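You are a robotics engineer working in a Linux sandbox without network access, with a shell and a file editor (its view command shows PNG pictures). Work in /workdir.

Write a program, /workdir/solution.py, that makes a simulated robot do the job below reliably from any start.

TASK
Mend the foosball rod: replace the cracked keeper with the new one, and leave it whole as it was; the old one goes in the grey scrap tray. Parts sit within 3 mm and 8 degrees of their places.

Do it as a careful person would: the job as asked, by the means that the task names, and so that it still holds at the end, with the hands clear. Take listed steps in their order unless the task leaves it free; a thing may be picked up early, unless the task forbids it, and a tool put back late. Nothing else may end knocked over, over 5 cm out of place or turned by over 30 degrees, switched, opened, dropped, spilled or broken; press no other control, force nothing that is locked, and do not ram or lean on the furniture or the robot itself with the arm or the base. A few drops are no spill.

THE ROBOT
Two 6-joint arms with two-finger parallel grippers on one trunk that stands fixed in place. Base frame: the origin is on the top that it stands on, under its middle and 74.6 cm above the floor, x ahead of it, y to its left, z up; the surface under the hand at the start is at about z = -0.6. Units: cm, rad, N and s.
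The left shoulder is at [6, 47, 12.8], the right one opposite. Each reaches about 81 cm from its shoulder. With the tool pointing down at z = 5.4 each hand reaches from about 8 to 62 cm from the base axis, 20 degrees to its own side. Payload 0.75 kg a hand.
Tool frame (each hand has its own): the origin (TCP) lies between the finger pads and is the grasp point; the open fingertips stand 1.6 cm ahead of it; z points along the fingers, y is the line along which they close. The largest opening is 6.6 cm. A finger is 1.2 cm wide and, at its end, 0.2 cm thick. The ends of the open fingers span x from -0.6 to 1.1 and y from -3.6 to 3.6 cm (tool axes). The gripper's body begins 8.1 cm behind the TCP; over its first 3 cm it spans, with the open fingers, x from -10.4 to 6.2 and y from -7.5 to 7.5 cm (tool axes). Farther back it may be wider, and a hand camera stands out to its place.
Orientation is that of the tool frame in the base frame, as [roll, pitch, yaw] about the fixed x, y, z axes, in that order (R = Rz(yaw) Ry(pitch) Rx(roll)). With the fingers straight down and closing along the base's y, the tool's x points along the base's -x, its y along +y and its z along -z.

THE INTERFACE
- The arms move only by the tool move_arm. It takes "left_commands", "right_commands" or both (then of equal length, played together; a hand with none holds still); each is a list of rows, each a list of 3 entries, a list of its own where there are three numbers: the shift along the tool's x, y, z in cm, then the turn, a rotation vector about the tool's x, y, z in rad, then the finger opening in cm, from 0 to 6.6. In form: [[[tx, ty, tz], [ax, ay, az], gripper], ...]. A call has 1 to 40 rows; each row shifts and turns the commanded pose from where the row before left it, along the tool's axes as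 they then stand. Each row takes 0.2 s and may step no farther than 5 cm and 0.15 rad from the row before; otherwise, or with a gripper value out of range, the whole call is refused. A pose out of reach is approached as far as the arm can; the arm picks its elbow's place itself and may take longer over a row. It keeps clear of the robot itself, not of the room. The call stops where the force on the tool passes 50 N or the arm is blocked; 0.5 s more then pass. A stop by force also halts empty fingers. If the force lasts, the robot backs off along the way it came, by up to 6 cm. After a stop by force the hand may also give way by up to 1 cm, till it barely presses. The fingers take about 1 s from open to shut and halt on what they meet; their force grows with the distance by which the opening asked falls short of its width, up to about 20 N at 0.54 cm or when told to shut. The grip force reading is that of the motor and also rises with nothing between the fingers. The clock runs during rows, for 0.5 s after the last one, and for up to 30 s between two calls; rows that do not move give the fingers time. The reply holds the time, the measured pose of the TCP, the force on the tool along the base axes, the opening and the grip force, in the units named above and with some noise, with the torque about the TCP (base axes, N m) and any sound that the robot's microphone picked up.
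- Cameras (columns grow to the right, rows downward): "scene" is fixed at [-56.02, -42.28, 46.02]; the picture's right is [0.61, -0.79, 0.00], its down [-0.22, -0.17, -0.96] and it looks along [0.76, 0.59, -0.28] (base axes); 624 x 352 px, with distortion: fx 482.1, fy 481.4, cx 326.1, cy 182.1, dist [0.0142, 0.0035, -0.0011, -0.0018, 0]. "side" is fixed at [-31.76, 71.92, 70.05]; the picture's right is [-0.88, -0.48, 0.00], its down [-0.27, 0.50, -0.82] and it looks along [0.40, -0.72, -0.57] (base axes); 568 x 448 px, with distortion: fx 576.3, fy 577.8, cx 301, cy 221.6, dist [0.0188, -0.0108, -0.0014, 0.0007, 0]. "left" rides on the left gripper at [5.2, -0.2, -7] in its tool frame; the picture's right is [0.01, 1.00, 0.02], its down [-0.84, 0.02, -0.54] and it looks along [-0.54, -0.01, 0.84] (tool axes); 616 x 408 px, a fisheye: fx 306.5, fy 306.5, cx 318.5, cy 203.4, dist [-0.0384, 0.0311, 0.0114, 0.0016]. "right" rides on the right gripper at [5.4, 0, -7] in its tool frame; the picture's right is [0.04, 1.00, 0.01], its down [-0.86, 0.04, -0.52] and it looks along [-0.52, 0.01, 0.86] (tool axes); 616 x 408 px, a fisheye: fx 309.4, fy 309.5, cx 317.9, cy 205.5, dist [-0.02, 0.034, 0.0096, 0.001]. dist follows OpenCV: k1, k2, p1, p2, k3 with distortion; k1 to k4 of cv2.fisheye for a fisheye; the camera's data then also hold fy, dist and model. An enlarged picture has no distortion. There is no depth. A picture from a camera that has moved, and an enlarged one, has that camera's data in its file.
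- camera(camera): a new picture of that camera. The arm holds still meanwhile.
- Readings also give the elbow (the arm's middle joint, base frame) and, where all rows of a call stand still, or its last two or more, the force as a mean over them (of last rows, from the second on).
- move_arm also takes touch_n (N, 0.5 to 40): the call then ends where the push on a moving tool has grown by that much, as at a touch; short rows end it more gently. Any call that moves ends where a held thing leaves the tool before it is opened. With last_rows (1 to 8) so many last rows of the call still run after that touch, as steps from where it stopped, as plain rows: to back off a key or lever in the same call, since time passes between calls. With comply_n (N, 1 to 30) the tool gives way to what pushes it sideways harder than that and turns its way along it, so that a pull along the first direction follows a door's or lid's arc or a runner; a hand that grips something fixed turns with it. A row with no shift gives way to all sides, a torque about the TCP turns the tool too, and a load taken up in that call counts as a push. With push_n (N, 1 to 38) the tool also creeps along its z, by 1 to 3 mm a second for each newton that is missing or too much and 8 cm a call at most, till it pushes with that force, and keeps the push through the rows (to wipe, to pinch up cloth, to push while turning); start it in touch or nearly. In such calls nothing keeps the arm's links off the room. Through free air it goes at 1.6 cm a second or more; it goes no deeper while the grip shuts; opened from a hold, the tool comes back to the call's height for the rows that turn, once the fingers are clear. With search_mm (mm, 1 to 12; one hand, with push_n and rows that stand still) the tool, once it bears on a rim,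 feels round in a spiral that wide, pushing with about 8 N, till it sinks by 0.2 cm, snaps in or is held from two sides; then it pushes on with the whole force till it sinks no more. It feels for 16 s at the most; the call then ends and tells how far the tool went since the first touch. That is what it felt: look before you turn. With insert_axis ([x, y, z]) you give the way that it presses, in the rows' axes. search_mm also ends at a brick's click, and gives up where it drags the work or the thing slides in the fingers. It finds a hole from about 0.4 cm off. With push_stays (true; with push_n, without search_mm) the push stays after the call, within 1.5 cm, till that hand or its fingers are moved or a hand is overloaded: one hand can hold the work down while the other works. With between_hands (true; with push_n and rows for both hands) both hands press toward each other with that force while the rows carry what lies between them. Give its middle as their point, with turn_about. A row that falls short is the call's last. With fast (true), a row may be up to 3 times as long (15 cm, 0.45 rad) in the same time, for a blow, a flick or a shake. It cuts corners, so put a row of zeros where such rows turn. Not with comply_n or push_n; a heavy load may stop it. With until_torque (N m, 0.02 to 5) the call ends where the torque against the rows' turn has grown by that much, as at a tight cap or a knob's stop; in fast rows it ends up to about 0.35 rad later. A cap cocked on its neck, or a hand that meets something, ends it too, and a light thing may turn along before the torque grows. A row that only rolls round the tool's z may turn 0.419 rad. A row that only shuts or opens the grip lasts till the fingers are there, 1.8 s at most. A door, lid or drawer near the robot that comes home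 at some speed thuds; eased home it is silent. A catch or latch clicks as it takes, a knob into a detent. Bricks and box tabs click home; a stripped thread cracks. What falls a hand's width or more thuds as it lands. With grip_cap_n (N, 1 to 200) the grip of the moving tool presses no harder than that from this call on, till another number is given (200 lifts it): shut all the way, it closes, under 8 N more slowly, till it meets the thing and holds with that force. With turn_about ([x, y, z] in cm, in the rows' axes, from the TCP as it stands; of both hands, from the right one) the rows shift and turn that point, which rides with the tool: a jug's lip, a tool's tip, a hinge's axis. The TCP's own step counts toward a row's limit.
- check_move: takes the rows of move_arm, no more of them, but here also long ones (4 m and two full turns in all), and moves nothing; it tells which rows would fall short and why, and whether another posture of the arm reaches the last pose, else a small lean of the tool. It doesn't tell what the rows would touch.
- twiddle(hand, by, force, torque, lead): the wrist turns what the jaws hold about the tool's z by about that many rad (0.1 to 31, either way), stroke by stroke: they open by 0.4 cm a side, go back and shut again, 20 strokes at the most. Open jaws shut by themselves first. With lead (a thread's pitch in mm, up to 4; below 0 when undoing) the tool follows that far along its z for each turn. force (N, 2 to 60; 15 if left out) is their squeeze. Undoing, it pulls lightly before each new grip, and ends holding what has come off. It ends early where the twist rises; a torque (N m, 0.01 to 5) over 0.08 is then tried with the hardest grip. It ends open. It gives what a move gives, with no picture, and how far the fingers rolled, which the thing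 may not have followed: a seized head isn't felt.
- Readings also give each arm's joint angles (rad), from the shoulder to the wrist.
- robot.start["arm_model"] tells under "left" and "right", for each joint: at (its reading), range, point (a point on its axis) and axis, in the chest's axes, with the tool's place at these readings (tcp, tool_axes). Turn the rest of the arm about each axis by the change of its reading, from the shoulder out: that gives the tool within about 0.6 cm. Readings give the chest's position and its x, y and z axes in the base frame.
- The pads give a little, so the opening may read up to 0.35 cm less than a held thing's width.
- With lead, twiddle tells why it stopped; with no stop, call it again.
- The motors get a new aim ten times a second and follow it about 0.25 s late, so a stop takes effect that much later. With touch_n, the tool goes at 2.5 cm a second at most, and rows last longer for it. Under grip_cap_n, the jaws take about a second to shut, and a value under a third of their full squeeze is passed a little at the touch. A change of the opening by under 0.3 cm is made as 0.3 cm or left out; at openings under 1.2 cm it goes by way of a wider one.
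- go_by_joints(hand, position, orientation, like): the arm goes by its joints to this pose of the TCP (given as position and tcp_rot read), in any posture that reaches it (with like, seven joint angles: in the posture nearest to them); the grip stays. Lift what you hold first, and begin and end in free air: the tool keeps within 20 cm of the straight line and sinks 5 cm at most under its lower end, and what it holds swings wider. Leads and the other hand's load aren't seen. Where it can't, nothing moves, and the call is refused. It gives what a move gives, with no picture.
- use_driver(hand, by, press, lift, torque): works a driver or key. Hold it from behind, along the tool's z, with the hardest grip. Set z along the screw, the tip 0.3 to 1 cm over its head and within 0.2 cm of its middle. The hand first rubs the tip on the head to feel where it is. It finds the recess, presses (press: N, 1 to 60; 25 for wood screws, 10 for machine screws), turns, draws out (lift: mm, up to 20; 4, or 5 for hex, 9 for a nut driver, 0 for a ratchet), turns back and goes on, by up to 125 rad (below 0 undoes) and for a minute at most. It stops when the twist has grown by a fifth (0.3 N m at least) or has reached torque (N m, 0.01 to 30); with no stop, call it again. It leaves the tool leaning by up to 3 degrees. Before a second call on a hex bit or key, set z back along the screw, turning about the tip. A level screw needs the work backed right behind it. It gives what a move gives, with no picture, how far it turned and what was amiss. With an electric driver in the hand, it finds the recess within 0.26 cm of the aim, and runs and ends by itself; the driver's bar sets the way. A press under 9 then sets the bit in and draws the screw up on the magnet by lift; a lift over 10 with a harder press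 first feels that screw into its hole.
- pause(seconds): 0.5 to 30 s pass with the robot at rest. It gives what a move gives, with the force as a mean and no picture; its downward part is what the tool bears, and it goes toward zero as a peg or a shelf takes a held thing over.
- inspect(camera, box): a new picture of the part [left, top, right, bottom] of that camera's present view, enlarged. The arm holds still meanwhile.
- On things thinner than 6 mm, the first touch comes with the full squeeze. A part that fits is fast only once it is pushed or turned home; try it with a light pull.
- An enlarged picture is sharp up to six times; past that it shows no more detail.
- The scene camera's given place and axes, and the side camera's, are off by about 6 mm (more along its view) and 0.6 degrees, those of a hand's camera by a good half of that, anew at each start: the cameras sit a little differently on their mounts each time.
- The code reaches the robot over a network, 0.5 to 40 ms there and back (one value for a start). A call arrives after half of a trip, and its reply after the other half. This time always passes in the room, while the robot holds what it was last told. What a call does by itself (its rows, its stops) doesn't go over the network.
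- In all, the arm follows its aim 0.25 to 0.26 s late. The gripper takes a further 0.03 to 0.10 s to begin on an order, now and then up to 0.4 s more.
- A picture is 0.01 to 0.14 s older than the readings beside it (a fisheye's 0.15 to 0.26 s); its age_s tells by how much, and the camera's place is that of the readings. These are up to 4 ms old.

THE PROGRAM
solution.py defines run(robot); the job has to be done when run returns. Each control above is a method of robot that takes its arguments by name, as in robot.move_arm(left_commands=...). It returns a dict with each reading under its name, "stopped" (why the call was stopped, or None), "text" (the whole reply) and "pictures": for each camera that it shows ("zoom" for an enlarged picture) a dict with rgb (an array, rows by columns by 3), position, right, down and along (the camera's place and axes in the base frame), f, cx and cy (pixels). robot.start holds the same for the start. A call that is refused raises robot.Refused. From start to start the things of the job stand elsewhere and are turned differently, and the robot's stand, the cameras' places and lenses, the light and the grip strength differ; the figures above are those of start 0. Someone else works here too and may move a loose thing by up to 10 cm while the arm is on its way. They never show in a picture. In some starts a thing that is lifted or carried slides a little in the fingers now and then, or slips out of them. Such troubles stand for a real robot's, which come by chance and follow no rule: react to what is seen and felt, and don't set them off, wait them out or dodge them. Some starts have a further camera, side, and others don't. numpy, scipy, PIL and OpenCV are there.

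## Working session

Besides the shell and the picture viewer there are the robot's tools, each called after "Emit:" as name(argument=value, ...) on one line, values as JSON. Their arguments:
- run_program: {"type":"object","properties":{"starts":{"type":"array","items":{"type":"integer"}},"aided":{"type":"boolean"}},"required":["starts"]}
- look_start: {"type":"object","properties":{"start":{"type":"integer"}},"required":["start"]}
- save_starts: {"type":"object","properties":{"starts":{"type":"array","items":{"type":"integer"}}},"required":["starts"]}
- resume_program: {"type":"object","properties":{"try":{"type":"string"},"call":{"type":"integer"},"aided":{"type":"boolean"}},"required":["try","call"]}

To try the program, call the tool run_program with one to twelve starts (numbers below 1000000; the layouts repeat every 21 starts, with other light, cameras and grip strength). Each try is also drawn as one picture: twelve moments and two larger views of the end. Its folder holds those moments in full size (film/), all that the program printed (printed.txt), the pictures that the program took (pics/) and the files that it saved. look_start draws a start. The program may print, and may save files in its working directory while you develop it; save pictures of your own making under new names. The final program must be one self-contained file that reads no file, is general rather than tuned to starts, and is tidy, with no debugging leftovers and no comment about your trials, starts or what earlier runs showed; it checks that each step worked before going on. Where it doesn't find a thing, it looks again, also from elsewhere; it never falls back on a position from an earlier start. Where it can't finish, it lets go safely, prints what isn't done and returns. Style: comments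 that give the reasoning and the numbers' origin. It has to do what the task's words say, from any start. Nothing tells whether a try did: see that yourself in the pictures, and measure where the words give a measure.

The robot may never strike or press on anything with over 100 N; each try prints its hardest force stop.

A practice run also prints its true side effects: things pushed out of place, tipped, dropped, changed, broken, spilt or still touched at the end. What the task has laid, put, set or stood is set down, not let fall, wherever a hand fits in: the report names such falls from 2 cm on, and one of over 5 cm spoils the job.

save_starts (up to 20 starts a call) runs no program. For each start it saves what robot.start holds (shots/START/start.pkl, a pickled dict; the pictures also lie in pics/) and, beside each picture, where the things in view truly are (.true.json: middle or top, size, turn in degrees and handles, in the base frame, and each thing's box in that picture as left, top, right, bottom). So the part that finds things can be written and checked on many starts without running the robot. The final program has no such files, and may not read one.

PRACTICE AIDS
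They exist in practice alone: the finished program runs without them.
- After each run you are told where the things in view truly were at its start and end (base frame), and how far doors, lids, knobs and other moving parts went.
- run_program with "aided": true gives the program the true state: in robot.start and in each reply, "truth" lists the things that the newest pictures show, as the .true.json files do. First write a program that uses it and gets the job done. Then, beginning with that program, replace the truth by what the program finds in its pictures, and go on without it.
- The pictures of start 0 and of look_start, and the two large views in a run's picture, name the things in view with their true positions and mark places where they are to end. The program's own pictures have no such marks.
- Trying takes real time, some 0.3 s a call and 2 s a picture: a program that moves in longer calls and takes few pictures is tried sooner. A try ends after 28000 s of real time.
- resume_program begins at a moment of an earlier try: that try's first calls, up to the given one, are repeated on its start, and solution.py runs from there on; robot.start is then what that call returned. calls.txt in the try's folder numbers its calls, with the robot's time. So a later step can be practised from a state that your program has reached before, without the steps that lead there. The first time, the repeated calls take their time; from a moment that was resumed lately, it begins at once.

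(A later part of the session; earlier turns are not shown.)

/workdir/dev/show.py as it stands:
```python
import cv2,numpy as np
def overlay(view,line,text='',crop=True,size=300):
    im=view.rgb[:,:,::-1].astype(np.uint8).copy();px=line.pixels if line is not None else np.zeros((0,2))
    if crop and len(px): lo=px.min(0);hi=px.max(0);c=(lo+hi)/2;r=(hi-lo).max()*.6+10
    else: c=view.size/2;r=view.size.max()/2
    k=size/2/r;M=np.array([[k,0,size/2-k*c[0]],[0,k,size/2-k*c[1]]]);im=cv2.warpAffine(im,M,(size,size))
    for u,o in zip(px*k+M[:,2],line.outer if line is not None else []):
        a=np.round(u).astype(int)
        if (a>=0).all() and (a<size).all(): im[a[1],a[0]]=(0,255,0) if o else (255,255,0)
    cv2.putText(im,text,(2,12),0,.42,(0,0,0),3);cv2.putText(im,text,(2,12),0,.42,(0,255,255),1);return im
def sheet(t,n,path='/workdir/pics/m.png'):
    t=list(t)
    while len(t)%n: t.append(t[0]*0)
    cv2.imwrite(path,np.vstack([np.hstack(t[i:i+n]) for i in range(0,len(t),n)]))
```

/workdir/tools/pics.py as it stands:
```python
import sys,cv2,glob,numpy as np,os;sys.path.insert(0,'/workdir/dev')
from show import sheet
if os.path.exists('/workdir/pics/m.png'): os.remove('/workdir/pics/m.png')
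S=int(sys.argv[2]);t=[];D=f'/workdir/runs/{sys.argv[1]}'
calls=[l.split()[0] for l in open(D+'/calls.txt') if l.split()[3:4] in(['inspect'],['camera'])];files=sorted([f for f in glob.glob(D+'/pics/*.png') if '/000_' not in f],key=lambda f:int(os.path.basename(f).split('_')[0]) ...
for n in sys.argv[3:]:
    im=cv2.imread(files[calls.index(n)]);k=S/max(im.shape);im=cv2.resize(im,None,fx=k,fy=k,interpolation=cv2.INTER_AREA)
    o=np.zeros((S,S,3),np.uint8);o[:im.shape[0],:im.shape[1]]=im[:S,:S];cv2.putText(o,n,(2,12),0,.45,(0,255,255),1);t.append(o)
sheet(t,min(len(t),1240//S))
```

```bash
cd /workdir && cat src/f_eyes.py src/c_world.py
```

```text
# ---------------------------------------------------------------------------
# Looking: which pictures to take, and what to believe of them.
# ---------------------------------------------------------------------------

GOOD = 0.62  # a right fit has 75 to 100 % of its silhouette on edges, a chance one under half


class Eyes:
    def __init__(self, robot, world):
        self.robot, self.world = robot, world
        self.landmarks = ["stand", "old", "pin", "bumper"]  # what is known to stay put
        self.sought = set()  # what hasn't been followed from a known pose on

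    def view(self, camera, points=None):
        """An enlarged picture of these points (stand's frame), or a wide one without
        them. None if they lie outside the camera's view."""
        lens = self.robot.start["pictures"][camera]
        size, centre = np.array(lens["rgb"].shape[1::-1]), np.array([lens["cx"], lens["cy"]])
        # Farther out than 36 degrees a fisheye's picture stretches too much.
        limits = np.array([centre - 195, centre + 195] if camera in HANDS else [0 * size, size])
        low, high = limits
        if points is not None:
            local = apply(self.world.place("stand", camera + " eye"), points)
            angles = np.arctan2(length(local[:, :2]), local[:, 2])[:, None].clip(max=1.4)
            radii = angles if camera in HANDS else np.tan(angles)
            pixels = (centre + lens["f"] * radii * unit(local[:, :2])).clip(*limits)
            low, high = pixels.min(0), pixels.max(0)
            if (high - low).min() < 5:
                return None
        half = np.maximum((high - low) / 2, size / 12)  # sharp up to six times
        box = np.array([(low + high) / 2 - half, (low + high) / 2 + half]).clip(0, size)
        picture = self.robot.inspect(camera=camera, box=box.astype(int).ravel().tolist())
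        picture = picture["pictures"]["zoom"]
        if camera in HANDS:
            self.world.follow(camera, read_camera(picture) @ inv(self.world.mounts[camera]))
        return View(camera, picture)

    def around(self, name, margin):
        """The corners of a box round a body, in the stand's frame."""
        corners = self.world.frames[name].shape.corners
        box = itertools.product(*zip(corners.min(0) - margin, corners.max(0) + margin))
        return apply(self.world.place(name, "stand"), list(box))

    def use(self, view, names):
        """Corrects the world by what a picture shows of a group of bodies. Returns
        for each that should show whether it did."""
        seen = {}
        while view and names:
            fit = match(self.world, view, names)
            # A scrap of outline would fit anywhere within a wide doubt.
            unsure = self.world.doubt(names[0], view.eye)[:3].max() > 0.7
            if not fit or not fit.shares or unsure and fit.shown < 0.3:
                break
            worst = min(fit.shares, key=fit.shares.get)
            # Gloss and shade wash colours out, so the better the edges fit the less is asked.
            if fit.shares[worst] >= GOOD and fit.colour > min(0.25, 1.05 - fit.shares[worst]):
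                self.world.accept(fit.change, fit.covariance)
                return {**seen, **dict.fromkeys(fit.shares, True)}
            seen[worst], names = False, [name for name in names if name != worst]
        return seen

    def look(self, name, cameras):
        """Measures a body with each of these cameras. True if one of them saw it,
        False if none did that should have, None if it is hidden from all."""
        verdicts = []
        for camera in cameras:
            margin = 2 + 2 * self.world.doubt(name, camera + " eye")[:3].max()
            view = self.view(camera, None if camera in HANDS else self.around(name, margin))
            self.use(view, [other for other in self.landmarks if other != name])
            verdicts += self.use(view, [name]).values()
        return max(verdicts, default=None)

    def turn_bumper(self, hand):
        """Only a close picture tells a found bumper's ends apart, by the bevel on the
        closed one. Puts its pose right, and returns True if it was end for end."""
        if "bumper" not in self.sought:
            return False
        world, view, fits = self.world, self.view(hand), []
        frame, doubt = world.frames["bumper"], spread(0.15, 0.03)
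        world.loosen("bumper", doubt)
        for shape in REVERSED_BUMPER, BUMPER:
            frame.shape = shape
            fits.append(match(world, view, ["bumper"]))
        wrong = all(fits) and fits[0].quality > fits[1].quality
        if wrong:
            world.put("bumper", frame.parent, frame.local @ spin(np.pi * Z), doubt, BUMPER)
        self.use(view, ["bumper"])
        return wrong

    def find(self, names, camera, rests, shapes):
        """Seeks a body, with what hangs on it, all over one camera's view. Each likely
        place gets an enlarged picture, and the best fit of all is taken if it is good."""
        world, name = self.world, names[0]
        parent, best = world.frames[name].parent, (0, None)
        # The stand is level, at a height known to 1 cm; the rest lies on its table.
        doubt = (1, 1, 0.25, 0.02, 0.02, 0.25) if parent else (1, 1, 0.7, 0, 0, 0.1)
        least = 0.82 if name == "bumper" else 0.7  # any dark corner looks a little like it
        world.frames[name].shape = None
        twins = [world.place(other, parent)[:3, 3] for other in {"old", "new"} & {*world.bodies()}]
        wide = self.view(camera)
        if parent:
            self.use(wide, self.landmarks)
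        world.frames[name].shape = shapes[0]
        for guess in guesses(world, wide, names, rests, 5):
            if parent and any(length(guess[:3, 3] - twin) < 2.5 for twin in twins):
                continue
            world.put(name, parent, guess, doubt, shapes[0])
            view = self.view(camera, self.around(name, 3))
            # The wide picture tells neither how a keeper is twisted nor how a small
            # part lies, so all these ways compete.
            starts = [guess]
            if name in ("old", "new"):
                starts += list(guess @ turns(Z, range(30, 180, 30)))
            elif name in PARTS:
                starts += list(shift(guess[:3, 3] * (1, 1, 0)) @ rests)
            for number, (start, shape) in enumerate(itertools.product(starts, shapes)):
                world.put(name, parent, start, doubt, shape)
                fit = view and match(world, view, names)
                if number == 0 and not (fit and fit.quality > 0.3):
                    break
                if fit and fit.quality > least and fit.colour > 0.4 and fit.shown > 0.4:
                    best = max(best, (fit.quality + 0.3 * fit.colour, (start, shape, fit)),
                               key=lambda pair: pair[0])
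        if not best[1]:
            world.frames[name].shape = None
            return False
        guess, shape, fit = best[1]
        world.put(name, parent, guess, doubt, shape)
        world.accept(fit.change, fit.covariance)
        self.sought.add(name)
        return True

    def clutter(self, spots, cameras):
        """For places on the table, how unlike bare table the 5 cm round each look:
        bare, it has no strong edge and the table's usual hue. One clear view is enough."""
        disc = np.mgrid[-5:5.1:0.25, -5:5.1:0.25, 0:1].reshape(3, -1).T
        points, result = spots[:, None] + disc[length(disc) < 5], np.full(len(spots), 9.0)
        for camera in cameras:
            view = self.view(camera, points[:, ::50].reshape(-1, 3))
            if not view:
                continue
            local = apply(self.world.place("stand", view.eye), points)
            scale = view.f / np.median(local[..., 2])
            light = np.log(cv2.GaussianBlur(view.rgb, (0, 0), max(0.1 * scale, 0.5)) + 10)
            slope = np.hypot(*(length(part) for part in np.gradient(light, axis=(0, 1)))) * scale
            pixels = view.project(local)
            inside = view.holds(pixels)
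            columns, rows = np.moveaxis(pixels.astype(int).clip(0, view.size - 1), -1, 0)
            hue = (light - light.mean(2, keepdims=True))[rows, columns]
            if inside.any():
                odd = slope[rows, columns] + 4 * length(hue - np.median(hue[inside], 0))
                result = np.minimum(result, np.percentile(np.where(inside, odd, 9), 98, axis=1))
        return result
# ---------------------------------------------------------------------------
# What is known of the room: a tree of frames under one Kalman filter.
# ---------------------------------------------------------------------------

HANDS = ("left", "right")
JOINTS = [0, 1, 3, 4, 5, 6]  # the third of the seven listed angles is no joint on this arm


def read_tool(reply, hand):
    axes = Rotation.from_euler("xyz", reply[hand + "_tcp_rot"]).as_matrix()
    return pose(axes, reply[hand + "_position"])


def read_camera(picture):
    axes = np.column_stack([picture["right"], picture["down"], picture["along"]])
    return pose(Rotation.from_matrix(axes).as_matrix(), picture["position"])


class Chain:
    """An arm's kinematics, for one posture or a stack of them."""

    def __init__(self, model, chest):
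        self.at = np.array(model["at"])[JOINTS]
        self.low, self.high = np.array(model["range"])[JOINTS].T
        self.points = np.array(model["point"])[JOINTS] + chest
        self.axes = unit(np.array(model["axis"])[JOINTS])
        axes = Rotation.from_matrix(np.array(model["tool_axes"]).T).as_matrix()
        self.end = pose(axes, model["tcp"] + chest)

    def forward(self, angles):
        """The tool's pose, and each joint's point and axis."""
        turns = shift(self.points) @ spin(self.axes * (angles - self.at)[..., None]) \
            @ shift(-self.points)
        links = np.stack(list(itertools.accumulate(np.moveaxis(turns, -3, 0), np.matmul)), -3)
        return (links[..., 5, :, :] @ self.end, (links @ shift(self.points))[..., :3, 3],
                (links[..., :3, :3] @ self.axes[:, :, None])[..., 0])

    def tool(self, angles):
        return self.forward(angles)[0]

    def rates(self, angles):
        """The tool's pose, and its motion in its own axes per radian of each joint."""
        tool, points, axes = self.forward(angles)
        sweep = np.cross(axes, tool[..., None, :3, 3] - points)
        both = np.concatenate([sweep @ tool[..., :3, :3], axes @ tool[..., :3, :3]], -1)
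        return tool, both.swapaxes(-1, -2)

    def solve(self, goals, seed):
        """Angles for each goal, by damped Newton steps; nan where it is out of reach."""
        angles = np.broadcast_to(seed, goals.shape[:-2] + (6,)).copy()
        lever = np.repeat([1.0, 20.0], 3)  # turns count by the hand's length
        for _ in range(30):
            tool, rates = self.rates(angles)
            miss, rates = offset(tool, goals) * lever, rates * lever[:, None]
            if np.abs(miss).max() < 1e-3:
                break
            back = rates.swapaxes(-1, -2)
            step = np.linalg.solve(back @ rates + 0.05 * np.eye(6), back @ miss[..., None])[..., 0]
            angles += step / np.maximum(np.abs(step).max(-1, keepdims=True) / 0.5, 1)
        angles = (angles + np.pi) % (2 * np.pi) - np.pi
        return np.where(length(miss)[..., None] < 0.02, angles, np.nan)

    def leeway(self, angles):
        """How far, in rad, a posture is from the joints' ends, from a stretched
        elbow and from a straight wrist, where the tool can't be steered well."""
        room = np.minimum(angles - self.low, self.high - angles).min(-1)
        return np.nan_to_num(np.min([room, angles[..., 2] - 0.3, angles[..., 4] - 0.15], 0), nan=-1)


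def spread(cm, rad):
    return np.r_[np.broadcast_to(cm, 3), np.broadcast_to(rad, 3)]


class World:
    """Each frame has a pose in its parent and six error terms in the filter.

    A hand's frame hangs on its arm's, whose terms are the offsets between the
    joints' readings and their true angles. So every picture that shows a known
    thing also calibrates the camera and the arm that took it.
    """

    def __init__(self, start):
        self.frames, self.covariance = {}, np.zeros((0, 0))
        self.chains, self.angles, self.offsets, self.mounts = {}, {}, {}, {}
        self.put("post", None, pose(), spread(0, 0), POST)
        for hand in HANDS:
            self.chains[hand] = Chain(start["arm_model"][hand], np.array(start["chest position"]))
            self.angles[hand] = np.array(start[hand + "_joint angles"])[JOINTS]
            self.offsets[hand] = np.zeros(6)
            self.mounts[hand] = inv(read_tool(start, hand)) @ read_camera(start["pictures"][hand])
            # Offsets of this size give the stated 2 to 6 degrees at the fingers.
            self.put(hand + " arm", None, pose(), [0.02, 0.025, 0.025, 0.035, 0.045, 0.035])
            self.put(hand, hand + " arm", pose(), spread(0.03, 0.002), hand_shape(6.6))
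            self.put(hand + " eye", hand, self.mounts[hand], spread(0.3, 0.006))
            self.put(hand + " forearm", None, pose(), spread(0, 0), FOREARM)
            self.follow(hand, read_tool(start, hand))
        self.fixed = [camera for camera in start["pictures"] if camera not in HANDS]
        for camera in self.fixed:  # stated: off by 6 mm, more along the view, and 0.6 degrees
            self.put(camera + " eye", None, read_camera(start["pictures"][camera]),
                     spread(0.8, 0.011))

    def put(self, name, parent, local, doubt, shape=None):
        """Sets a frame afresh, with these standard errors along its parent's axes."""
        if name not in self.frames:
            count = len(self.covariance)
            self.frames[name] = SimpleNamespace(terms=slice(count, count + 6), shape=None)
            self.covariance = np.pad(self.covariance, (0, 6))
        frame = self.frames[name]
        frame.parent, frame.local, frame.shape = parent, local, shape
        self.covariance[frame.terms] = self.covariance[:, frame.terms] = 0
        self.loosen(name, doubt)

    def loosen(self, name, doubt):
        frame = self.frames[name]
        axes = np.kron(np.eye(2), frame.local[:3, :3])
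        self.covariance[frame.terms, frame.terms] += (axes.T * np.square(doubt)) @ axes

    def trace(self, name, trial=None):
        """A frame's pose in the base frame and its motion per error term."""
        if name is None:
            return pose(), np.zeros((6, len(self.covariance)))
        frame = self.frames[name]
        above, rates = self.trace(frame.parent, trial)
        change = np.zeros(6) if trial is None else trial[frame.terms]
        if name.endswith(" arm"):
            hand = name.split()[0]
            local, own = self.chains[hand].rates(self.angles[hand] + self.offsets[hand] + change)
        else:
            local, own = nudged(frame.local, change), np.eye(6)
        rates = adjoint(inv(local)) @ rates
        rates[:, frame.terms] = own
        return above @ local, rates

    def between(self, origin, name, trial=None):
        """The same as trace, but as seen from another frame."""
        (first, first_rates), (second, rates) = self.trace(origin, trial), self.trace(name, trial)
        local = inv(first) @ second
        return local, rates - adjoint(inv(local)) @ first_rates

    def place(self, name, origin=None):
        return self.between(origin, name)[0]

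    def doubt(self, name, origin):
        rates = self.between(origin, name)[1]
        return np.sqrt(np.abs(np.diag(rates @ self.covariance @ rates.T)))

    def attach(self, name, parent):
        """From now on the frame rides with this parent."""
        frame, mapping = self.frames[name], np.eye(len(self.covariance))
        frame.local, mapping[frame.terms] = self.between(parent, name)
        frame.parent = parent
        self.covariance = mapping @ self.covariance @ mapping.T

    def accept(self, change, covariance):
        self.covariance = (covariance + covariance.T) / 2
        for name, frame in self.frames.items():
            if name.endswith(" arm"):
                self.offsets[name.split()[0]] += change[frame.terms]
            else:
                frame.local = nudged(frame.local, change[frame.terms])

    def follow(self, hand, reading, joints=None):
        """Takes in a new reading of the tool, which is steadier than the joints' own."""
        chain, frame = self.chains[hand], self.frames[hand]
        angles = chain.solve(reading, self.angles[hand] if joints is None else joints)
        # What the offsets don't explain (0.4 mm, 2 mrad) changes over half a radian.
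        keep = np.exp(-length(angles - self.angles[hand]) / 0.5 - 0.005)
        frame.local = nudged(pose(), keep * offset(pose(), frame.local))
        self.covariance[frame.terms] *= keep
        self.covariance[:, frame.terms] *= keep
        self.loosen(hand, spread(0.04, 0.002) * np.sqrt(1 - keep ** 2))
        self.angles[hand] = angles
        _, points, axes = chain.forward(angles + self.offsets[hand])
        back = unit(np.cross(axes[4], np.cross(points[2] - points[4], axes[4])))
        self.frames[hand + " forearm"].local = pose(
            np.column_stack([np.cross(axes[4], back), axes[4], back]), points[4])

    def bodies(self):
        return [name for name, frame in self.frames.items() if frame.shape]
```

```bash
cd /workdir && cat src/e_arm.py; cat dev/z9.py; cat tools/build.py
```

```text
# ---------------------------------------------------------------------------
# Moving. Goals are true poses of the tool in the stand's frame.
# ---------------------------------------------------------------------------

class Setback(Exception):
    """A step didn't work out; it may be tried again."""


class Arm:
    # The joints are springs. These rates (N cm per rad) come from the force read
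    # against the command's lead while pressing on something fixed.
    SPRINGS = 100 * np.array([130, 110, 300, 90, 120, 15])

    def __init__(self, robot, world, hand):
        self.robot, self.world, self.hand, self.chain = robot, world, hand, world.chains[hand]
        self.opening = self.gap = 6.6
        self.held = None
        self.force, self.heard = np.zeros(3), ""
        self.lead = np.zeros(6)  # how far each joint's command is ahead of it
        self.barred = []  # poses that have proved bad, as where the hand met something

    @property
    def angles(self):
        return self.world.angles[self.hand]

    @property
    def tool(self):
        return self.world.place(self.hand, "stand")

    def posture(self, goals, seed=None):
        """The readings at which the tool truly stands at these goals."""
        if seed is None:  # elbow up and tool down, as at the start
            seed = self.chain.at * (1, 0, 0, 0, 0, 0) + (0, 0, 1.5, 0, 1.4, 0)
        goals = self.world.place("stand") @ goals @ inv(self.world.frames[self.hand].local)
        return self.chain.solve(goals, seed) - self.world.offsets[self.hand]

    def slack(self, angles):
        """How far friction leaves each joint behind its command, in rad: half of what
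        is lost when it turns round. At the shoulder it grows with the load, that is with
        the reach. A tenth less is allowed for, so that the tool doesn't overshoot."""
        tool, joints, _ = self.chain.forward(angles)
        reach = length(((tool[:3, 3] + joints[4]) / 2 - joints[1])[:2])
        return np.array([2, 4 + 0.26 * reach, 5.5, 2, 2, 1.5]) / 1000

    def send(self, aims=(), still=3):
        """One call that takes the command through these postures. Still rows at its
        end let the arm come to rest for the reading, and for the next picture, which is
        a quarter of a second old. False if it was cut short."""
        aims = np.array([self.angles + self.lead, *aims])
        # Making up for sag can lengthen a step past a row's limit; it then gets two rows.
        steps = offset(self.chain.tool(aims), self.chain.tool(np.roll(aims, -1, 0)))[:-1]
        long = np.nonzero((length(steps[:, :3]) > 4.9) | (length(steps[:, 3:]) > 0.145))[0]
        tools = self.chain.tool(np.insert(aims, long + 1, (aims[long] + aims[long + 1]) / 2, 0))
        motions = [offset(a, b) for a, b in zip(tools, tools[1:])] + [np.zeros(6)] * still
        rows = [[motion[:3].tolist(), motion[3:].tolist(), self.opening] for motion in motions]
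        reply = self.robot.move_arm(**{self.hand + "_commands": rows})
        for hand in HANDS:
            self.world.follow(hand, read_tool(reply, hand),
                              np.array(reply[hand + "_joint angles"])[JOINTS])
        self.gap = reply[self.hand + "_finger_gap"]
        self.world.frames[self.hand].shape = hand_shape(round(self.gap, 1))
        force = reply.get(self.hand + "_mean force", reply[self.hand + "_wrist_force"])
        self.force = np.array(force) @ self.world.place("stand")[:3, :3]
        self.heard += reply["text"]
        self.lead = aims[-1] - self.angles
        if reply["stopped"] or "out of reach" in reply["text"]:
            # The command didn't get there; the springs' tension tells where it stayed.
            tool, rates = self.chain.rates(self.angles)
            load = np.array([force, 100 * np.array(reply[self.hand + "_wrist_torque"])])
            self.lead = -(load @ tool[:3, :3]).ravel() @ rates / self.SPRINGS
            return False
        return True

    def play(self, path):
        """Goes through these postures, a row for each, with each joint's command ahead
        by its slack in the direction in which it is to go. False if it was cut short."""
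        for part in np.array_split(path, 1 + len(path) // 34):
            start, before, lead, wanted, aims = self.angles, self.angles, self.lead, self.lead, []
            for angles in part:
                # Steps under 1.5 mrad, a count of the encoder, don't turn a joint round.
                going, slack = np.abs(angles - before) > 0.0015, self.slack(angles)
                wanted = np.where(going, np.sign(angles - before) * slack, wanted)
                before = np.where(going, angles, before)
                lead = wanted.clip(lead - slack, lead + slack)  # all at once, it would jerk
                aims.append(angles + lead)
            if not self.send(aims + [part[-1] + wanted]):
                self.lead = self.lead.clip(-slack, slack)
                return False
            behind = (self.chain.tool(part[-1]) - self.chain.tool(self.angles))[:3, 3]
            against = -unit(behind) @ self.world.place("stand")[:3, :3] @ self.force
            if length(behind) > 2.5 and against > 8:
                return False  # twice as far behind as sag explains, and something pushes back
            # A joint that stuck is somewhere within its slack. One that moved trails by
            # just that, and whatever else it lacks is sag, which the next move makes up.
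            stuck = np.abs(self.angles - start) < 0.002
            self.lead = np.where(stuck, self.lead.clip(-slack, slack), wanted)
        return True

    def relax(self):
        """Takes the command back to where the tool is, so that it presses no more."""
        slack = self.slack(self.angles) / 2
        self.send(self.angles + np.linspace(self.lead, self.lead.clip(-slack, slack), 5)[1:])
        self.lead = self.lead.clip(-2 * slack, 2 * slack)  # a tool that followed was free

    def slide(self, way, distance, limit, until=None):
        """Moves a guided part this far along a unit vector, and lets the hand give
        way to the guide. Ends early at a force (N, as read) or a sound."""
        start, self.heard, gone, moved, push, stuck = self.tool, "", 0, 0, 0, False
        for _ in range(int(2 * distance) + 20):
            spare, rest = limit + self.force @ way, distance - gone
            if rest <= 0 or spare < 0 or push > limit + 8 or until and until in self.heard:
                break
            # Steps grow while they go through, and shrink toward what is to be met.
            step = min(max(moved, 0) + 0.3, np.clip(rest / 4, 0.3, 1.5), rest + 0.1)
            # Each starts where the guide has put the tool, so that no side force builds up.
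            # More than 4 mm aside is no error of calibration, though, but the arm's sag.
            aside = ((self.tool - start)[:3, 3] - gone * way).clip(-0.4, 0.4)
            goal = self.posture(shift(aside + (gone + step) * way) @ start, self.angles)
            if self.chain.leeway(goal) < 0:
                break
            rates = self.chain.rates(goal + self.world.offsets[self.hand])[1]
            along = np.r_[way @ start[:3, :3], 0, 0, 0]
            tension = along @ rates / self.SPRINGS  # each joint's lead for a newton of push
            free = np.sign(np.linalg.solve(rates, along)) * self.slack(goal)
            # Where it sticks, a rock through the joints' slack lets them yield to the guide.
            rock = (0, -1, -1, 0, 1) if stuck else (1,)
            aims = goal + push * tension + np.outer(rock, free)
            whole = self.send([(self.angles + self.lead + aims[0]) / 2, *aims])
            moved = (self.tool - start)[:3, 3] @ way - gone
            gone, stuck = gone + moved, moved < 0.4 * step
            if stuck and not whole:
                break
            more = 4 if stuck else (step - moved) / (along @ rates @ tension)
            push = max(push + min(more, 4, limit + 1 + self.force @ way), 0)
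        self.relax()

    def line(self, goal, step=1.0):
        """Takes the tool straight to a goal, so many cm a row. False if it was cut short."""
        motion = offset(self.tool, goal)
        count = 2 + int(max(length(motion[:3]) / step, length(motion[3:]) / 0.08))
        path = self.posture(nudged(self.tool, np.linspace(0, motion, count + 1)[1:]), self.angles)
        if not (np.abs(np.diff(path, axis=0, prepend=[self.angles])) < 1).all():
            raise Setback("a place is out of reach")
        return self.play(path)

    def settle(self, goal, within):
        """Goes straight to a goal in free air and corrects by the readings."""
        before = np.inf
        for count in range(8):
            miss = offset(goal, self.tool)
            miss = max(length(miss[:3]), 7 * length(miss[3:]))  # turns count by a keeper's reach
            # Friction reads as up to 7 N upward, and two moves overcome any slack.
            borne = count > 0 and self.force[2] > 14
            if borne or count > 2 and miss > max(2 * within, 0.6, 0.7 * before):
                break
            if miss < within * (1 + count // 4) or count == 7:
                return
            if not self.line(goal):
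                break
            before = miss
        self.barred.append(goal)
        self.line(self.tool @ shift(-2 * Z))
        raise Setback("the hand met something")

    def grip(self, opening):
        self.opening = float(opening)
        self.send(still=5)

    def clearance(self, postures, ignore=(), gap=None, load=None, fine=False, pushing=False):
        """For each posture, the least distance (up to 3 cm) from the hand and the
        forearm, and from a load (name, pose in the hand), to everything else. In fine
        moves the fingers' ends are placed three times better than the rest."""
        world, skin = self.world, hand_shape(round(self.gap if gap is None else gap, 1)).skin
        if load:
            skin = np.vstack([skin, apply(load[1], PARTS[load[0]].shape.skin)])
        girth = np.repeat([0, 4.8, 3], [len(skin), 5, 7])  # the forearm is thick at the wrist
        worth = np.r_[np.where(fine & (skin[:, 2] > -2), 3, 1), np.ones(12)]

        def limb(angles):
            tools, joints, _ = self.chain.forward(angles)
            forearm = np.linspace(joints[:, 4], joints[:, 2], 12, axis=1)
            return np.concatenate([apply(tools, skin), forearm], axis=1)

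        def least(distances):
            return (worth * (distances - girth)).min(1).clip(max=3)

        def apart(points, name):
            shape, local = world.frames[name].shape, apply(inv(world.place(name)), points)
            beyond = np.maximum(local - shape.corners.max(0), shape.corners.min(0) - local)
            distances = length(beyond.clip(0))
            near = distances < 3 + girth
            distances[near] = np.min([solid.distance(local[near]) for solid in shape.solids], 0)
            return distances
        points = limb(postures + world.offsets[self.hand])
        room = apply(inv(world.place("stand")), points)[..., 2] - TABLE
        # By check_move, the arm's own pedestal takes up 10.5 cm round its first axis.
        room[:, :-12] = room[:, :-12].clip(
            max=length(points[:, :-12, :2] - self.chain.points[0, :2]) - 10.5)
        own = {self.hand, self.hand + " forearm", self.held}
        for name in set(world.bodies()) - own - {"post", *ignore}:
            room = np.minimum(room, apart(points, name))
        # The robot itself keeps the arm half a centimetre off the post. In doing so it
        # goes by the readings, so these must be clear as well as the true pose.
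        post = least(np.minimum(apart(points, "post") + (0 if pushing else 0.5),
                                apart(limb(postures), "post")))
        if pushing:
            # The command then leads by 3 mm of slack. The pin's head points at the post,
            # though, so where nothing better is to be had that half centimetre may be used up.
            post = np.maximum(post - 0.3, (post + 0.5) / 4)
        return np.minimum(least(room), post)

    def load_room(self, goals, load, ignore):
        """The least distance from a load to the parts that stand off the rod."""
        world, room = self.world, np.full(len(goals), 3.0)
        for name in set(world.bodies()) & set(PARTS) - {load[0], *ignore}:
            place = world.place(name, "stand")
            if length(place[1:3, 3] - PARTS[name].seat[1:3, 3]) > 0.7:
                points = apply(inv(place) @ goals @ load[1], PARTS[load[0]].shape.skin)
                room = np.min([room] + [solid.distance(points).min(1)
                                        for solid in world.frames[name].shape.solids], 0)
        return room

    def merit(self, goals, ignore=(), gap=None, load=None):
        """How good each tool pose is: clear of things (in cm, up to 1.5), within easy
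        reach, and not much tilted. Below 0 it won't do."""
        merits = np.full(goals.shape[:-2], -9.0)
        chosen = goals[..., 2, 2] < -0.3
        if chosen.any():
            postures = self.posture(goals[chosen])
            leeway = self.chain.leeway(postures)
            chosen[chosen] = usable = leeway > 0.06
            if usable.any():
                room = self.clearance(postures[usable], ignore, gap, fine=True,
                                      pushing=bool(load)).clip(max=1.5)
                if load:  # it is meant to touch the rod, or the table, but nothing loose
                    room = np.minimum(room, self.load_room(goals[chosen], load, ignore))
                ease = ramp(leeway[usable], -0.2, 0.35) * (0.6 - 0.4 * goals[chosen][:, 2, 2])
                ease *= 0.9 - 0.1 * postures[usable, 1]  # leaning out, the shoulder sticks more
                for barred in self.barred:
                    miss = offset(barred, goals[chosen])
                    ease *= np.where(length(miss[:, :3]) + 10 * length(miss[:, 3:]) < 4, 0.2, 1)
                merits[chosen] = np.minimum(room, room * ease)
        return merits

    def spaced(self, corners):
        """Postures along straight lines between these, a row apart, easing in and out."""
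        fine = np.vstack([np.linspace(a, b, 20) for a, b in zip(corners, corners[1:])])
        tools = self.chain.tool(fine)
        steps = offset(tools[:-1], tools[1:])
        # Down among the things it goes slower, since a stop by force comes 0.25 s late.
        pace = np.interp(tools[1:, 2, 3], (14, 22), (1.2, 2))
        rows = np.maximum(length(steps[:, :3]) / pace, length(steps[:, 3:]) / 0.075)
        rows = np.cumsum(np.r_[0, rows])
        marks = rows[-1] * (1 - np.cos(np.linspace(0, np.pi, int(rows[-1]) + 3)[1:])) / 2
        return np.column_stack([np.interp(marks, rows, joint) for joint in fine.T])

    def way_out(self, angles, load):
        """From a tight place, the posture 3 cm on in the direction with the most room."""
        if self.clearance(angles[None], load=load)[0] > 1.5:
            return angles
        steps = shift(3 * BOUNDS[BOUNDS[:, 2] >= 0])
        options = self.chain.solve(steps @ self.chain.tool(angles), angles)
        options = np.vstack([angles, options[self.chain.leeway(options) > 0.02]])
        room = sum(self.clearance(angles + share * (options - angles), load=load) / share
                   for share in (0.2, 0.5, 1))
        return options[room.argmax()]

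    def travel(self, goal):
        """Goes to a goal by the joints, over or round whatever is in the way."""
        ends = np.array([self.angles, self.posture(goal)])
        if self.chain.leeway(ends[1]) <= 0:
            raise Setback("a place is out of reach")
        load = self.held and (self.held, self.world.place(self.held, self.hand))
        room, places = self.clearance(ends, load=load), self.chain.tool(ends)[:, :3, 3]
        gates = np.array([self.way_out(angles, load) for angles in ends])

        def route(corners):
            path = self.spaced([ends[0], gates[0], *corners, gates[1], ends[1]])
            # 2 cm of room are wanted, but near the ends only what there is.
            away = length(self.chain.tool(path)[:, None, :3, 3] - places)
            lack = (room - 0.3 + 0.1 * away).min(1).clip(max=2) - self.clearance(path, load=load)
            return SimpleNamespace(corners=corners, path=path, lack=lack.clip(0))
        best = route(gates)
        for attempt in range(1, 200):  # over ever higher lifts, then variations of the best
            if not best.lack.any():
                break
            corners = best.corners + RANDOM.normal(0, RANDOM.uniform(0.03, 0.25), (2, 6))
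            if attempt < 6:
                vias = shift(3 * attempt * Z) @ self.chain.tool(gates)
                vias[:, 2, 3] = vias[:, 2, 3].clip(max=28)  # higher, the wrist can't point down
                corners = self.chain.solve(vias, gates)
            if (self.chain.leeway(corners) > 0.02).all():
                best = min(best, route(corners), key=lambda way: way.lack @ way.lack)
        if best.lack.max() > 1:
            raise Setback("no free way for the arm")
        if not self.play(best.path):
            raise Setback("the arm was stopped on its way")
import sys
from replay import replay
import plan
g=replay(sys.argv[1],int(sys.argv[2]));globals().update({k:v for k,v in g.items() if not k.startswith('_') and k not in('run','print')});w=job.world;L,R=job.arms
def why(arm,T,gap):
    q=arm.posture(T[None]);o=[f'lee{arm.chain.leeway(q)[0]:.2f}']
    if arm.chain.leeway(q)[0]<0: return o[0]
    B=set(w.bodies());t=arm.clearance(q,B,gap,fine=True)[0];o.append(f'table/guard{t:.1f}')
    for b in B:
        c=arm.clearance(q,B-{b},gap,fine=True)[0]
        if c<min(1.5,t): o.append(f'{b}{c:.1f}')
    return ' '.join(o)
d=plan.d
exec(sys.argv[3])
import glob,sys
def source(): return '\n\n\n'.join(open(f).read().strip('\n') for f in sorted(glob.glob('/workdir/src/[a-z]_*.py')))+'\n'
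if __name__=='__main__':
    s=source();d=s.replace('change=trial, covariance=covariance, shown=','change=trial, covariance=covariance, line=line, shown=');open('/workdir/dev/sol.py','w').write(d)
    if len(sys.argv)>1:
        if sys.argv[1]!='final': s=d+''.join('\n\n'+open(f'/workdir/dev/{a}.py').read() for a in sys.argv[1:])
        open('/workdir/solution.py','w').write(s)
```

```bash
cd /workdir && python3 tools/pics.py 038_start347 410 268 277 278 284 292 299 300 313 321
```

```text
Traceback (most recent call last):
  File "/workdir/tools/pics.py", line 7, in <module>
    im=cv2.imread(files[calls.index(n)]);k=S/max(im.shape);im=cv2.resize(im,None,fx=k,fy=k,interpolation=cv2.INTER_AREA)
                        ~~~~~~~~~~~^^^
ValueError: '277' is not in list
```

View /workdir/pics/m.png

```text
The path /workdir/pics/m.png does not exist. Please provide a valid path.
```

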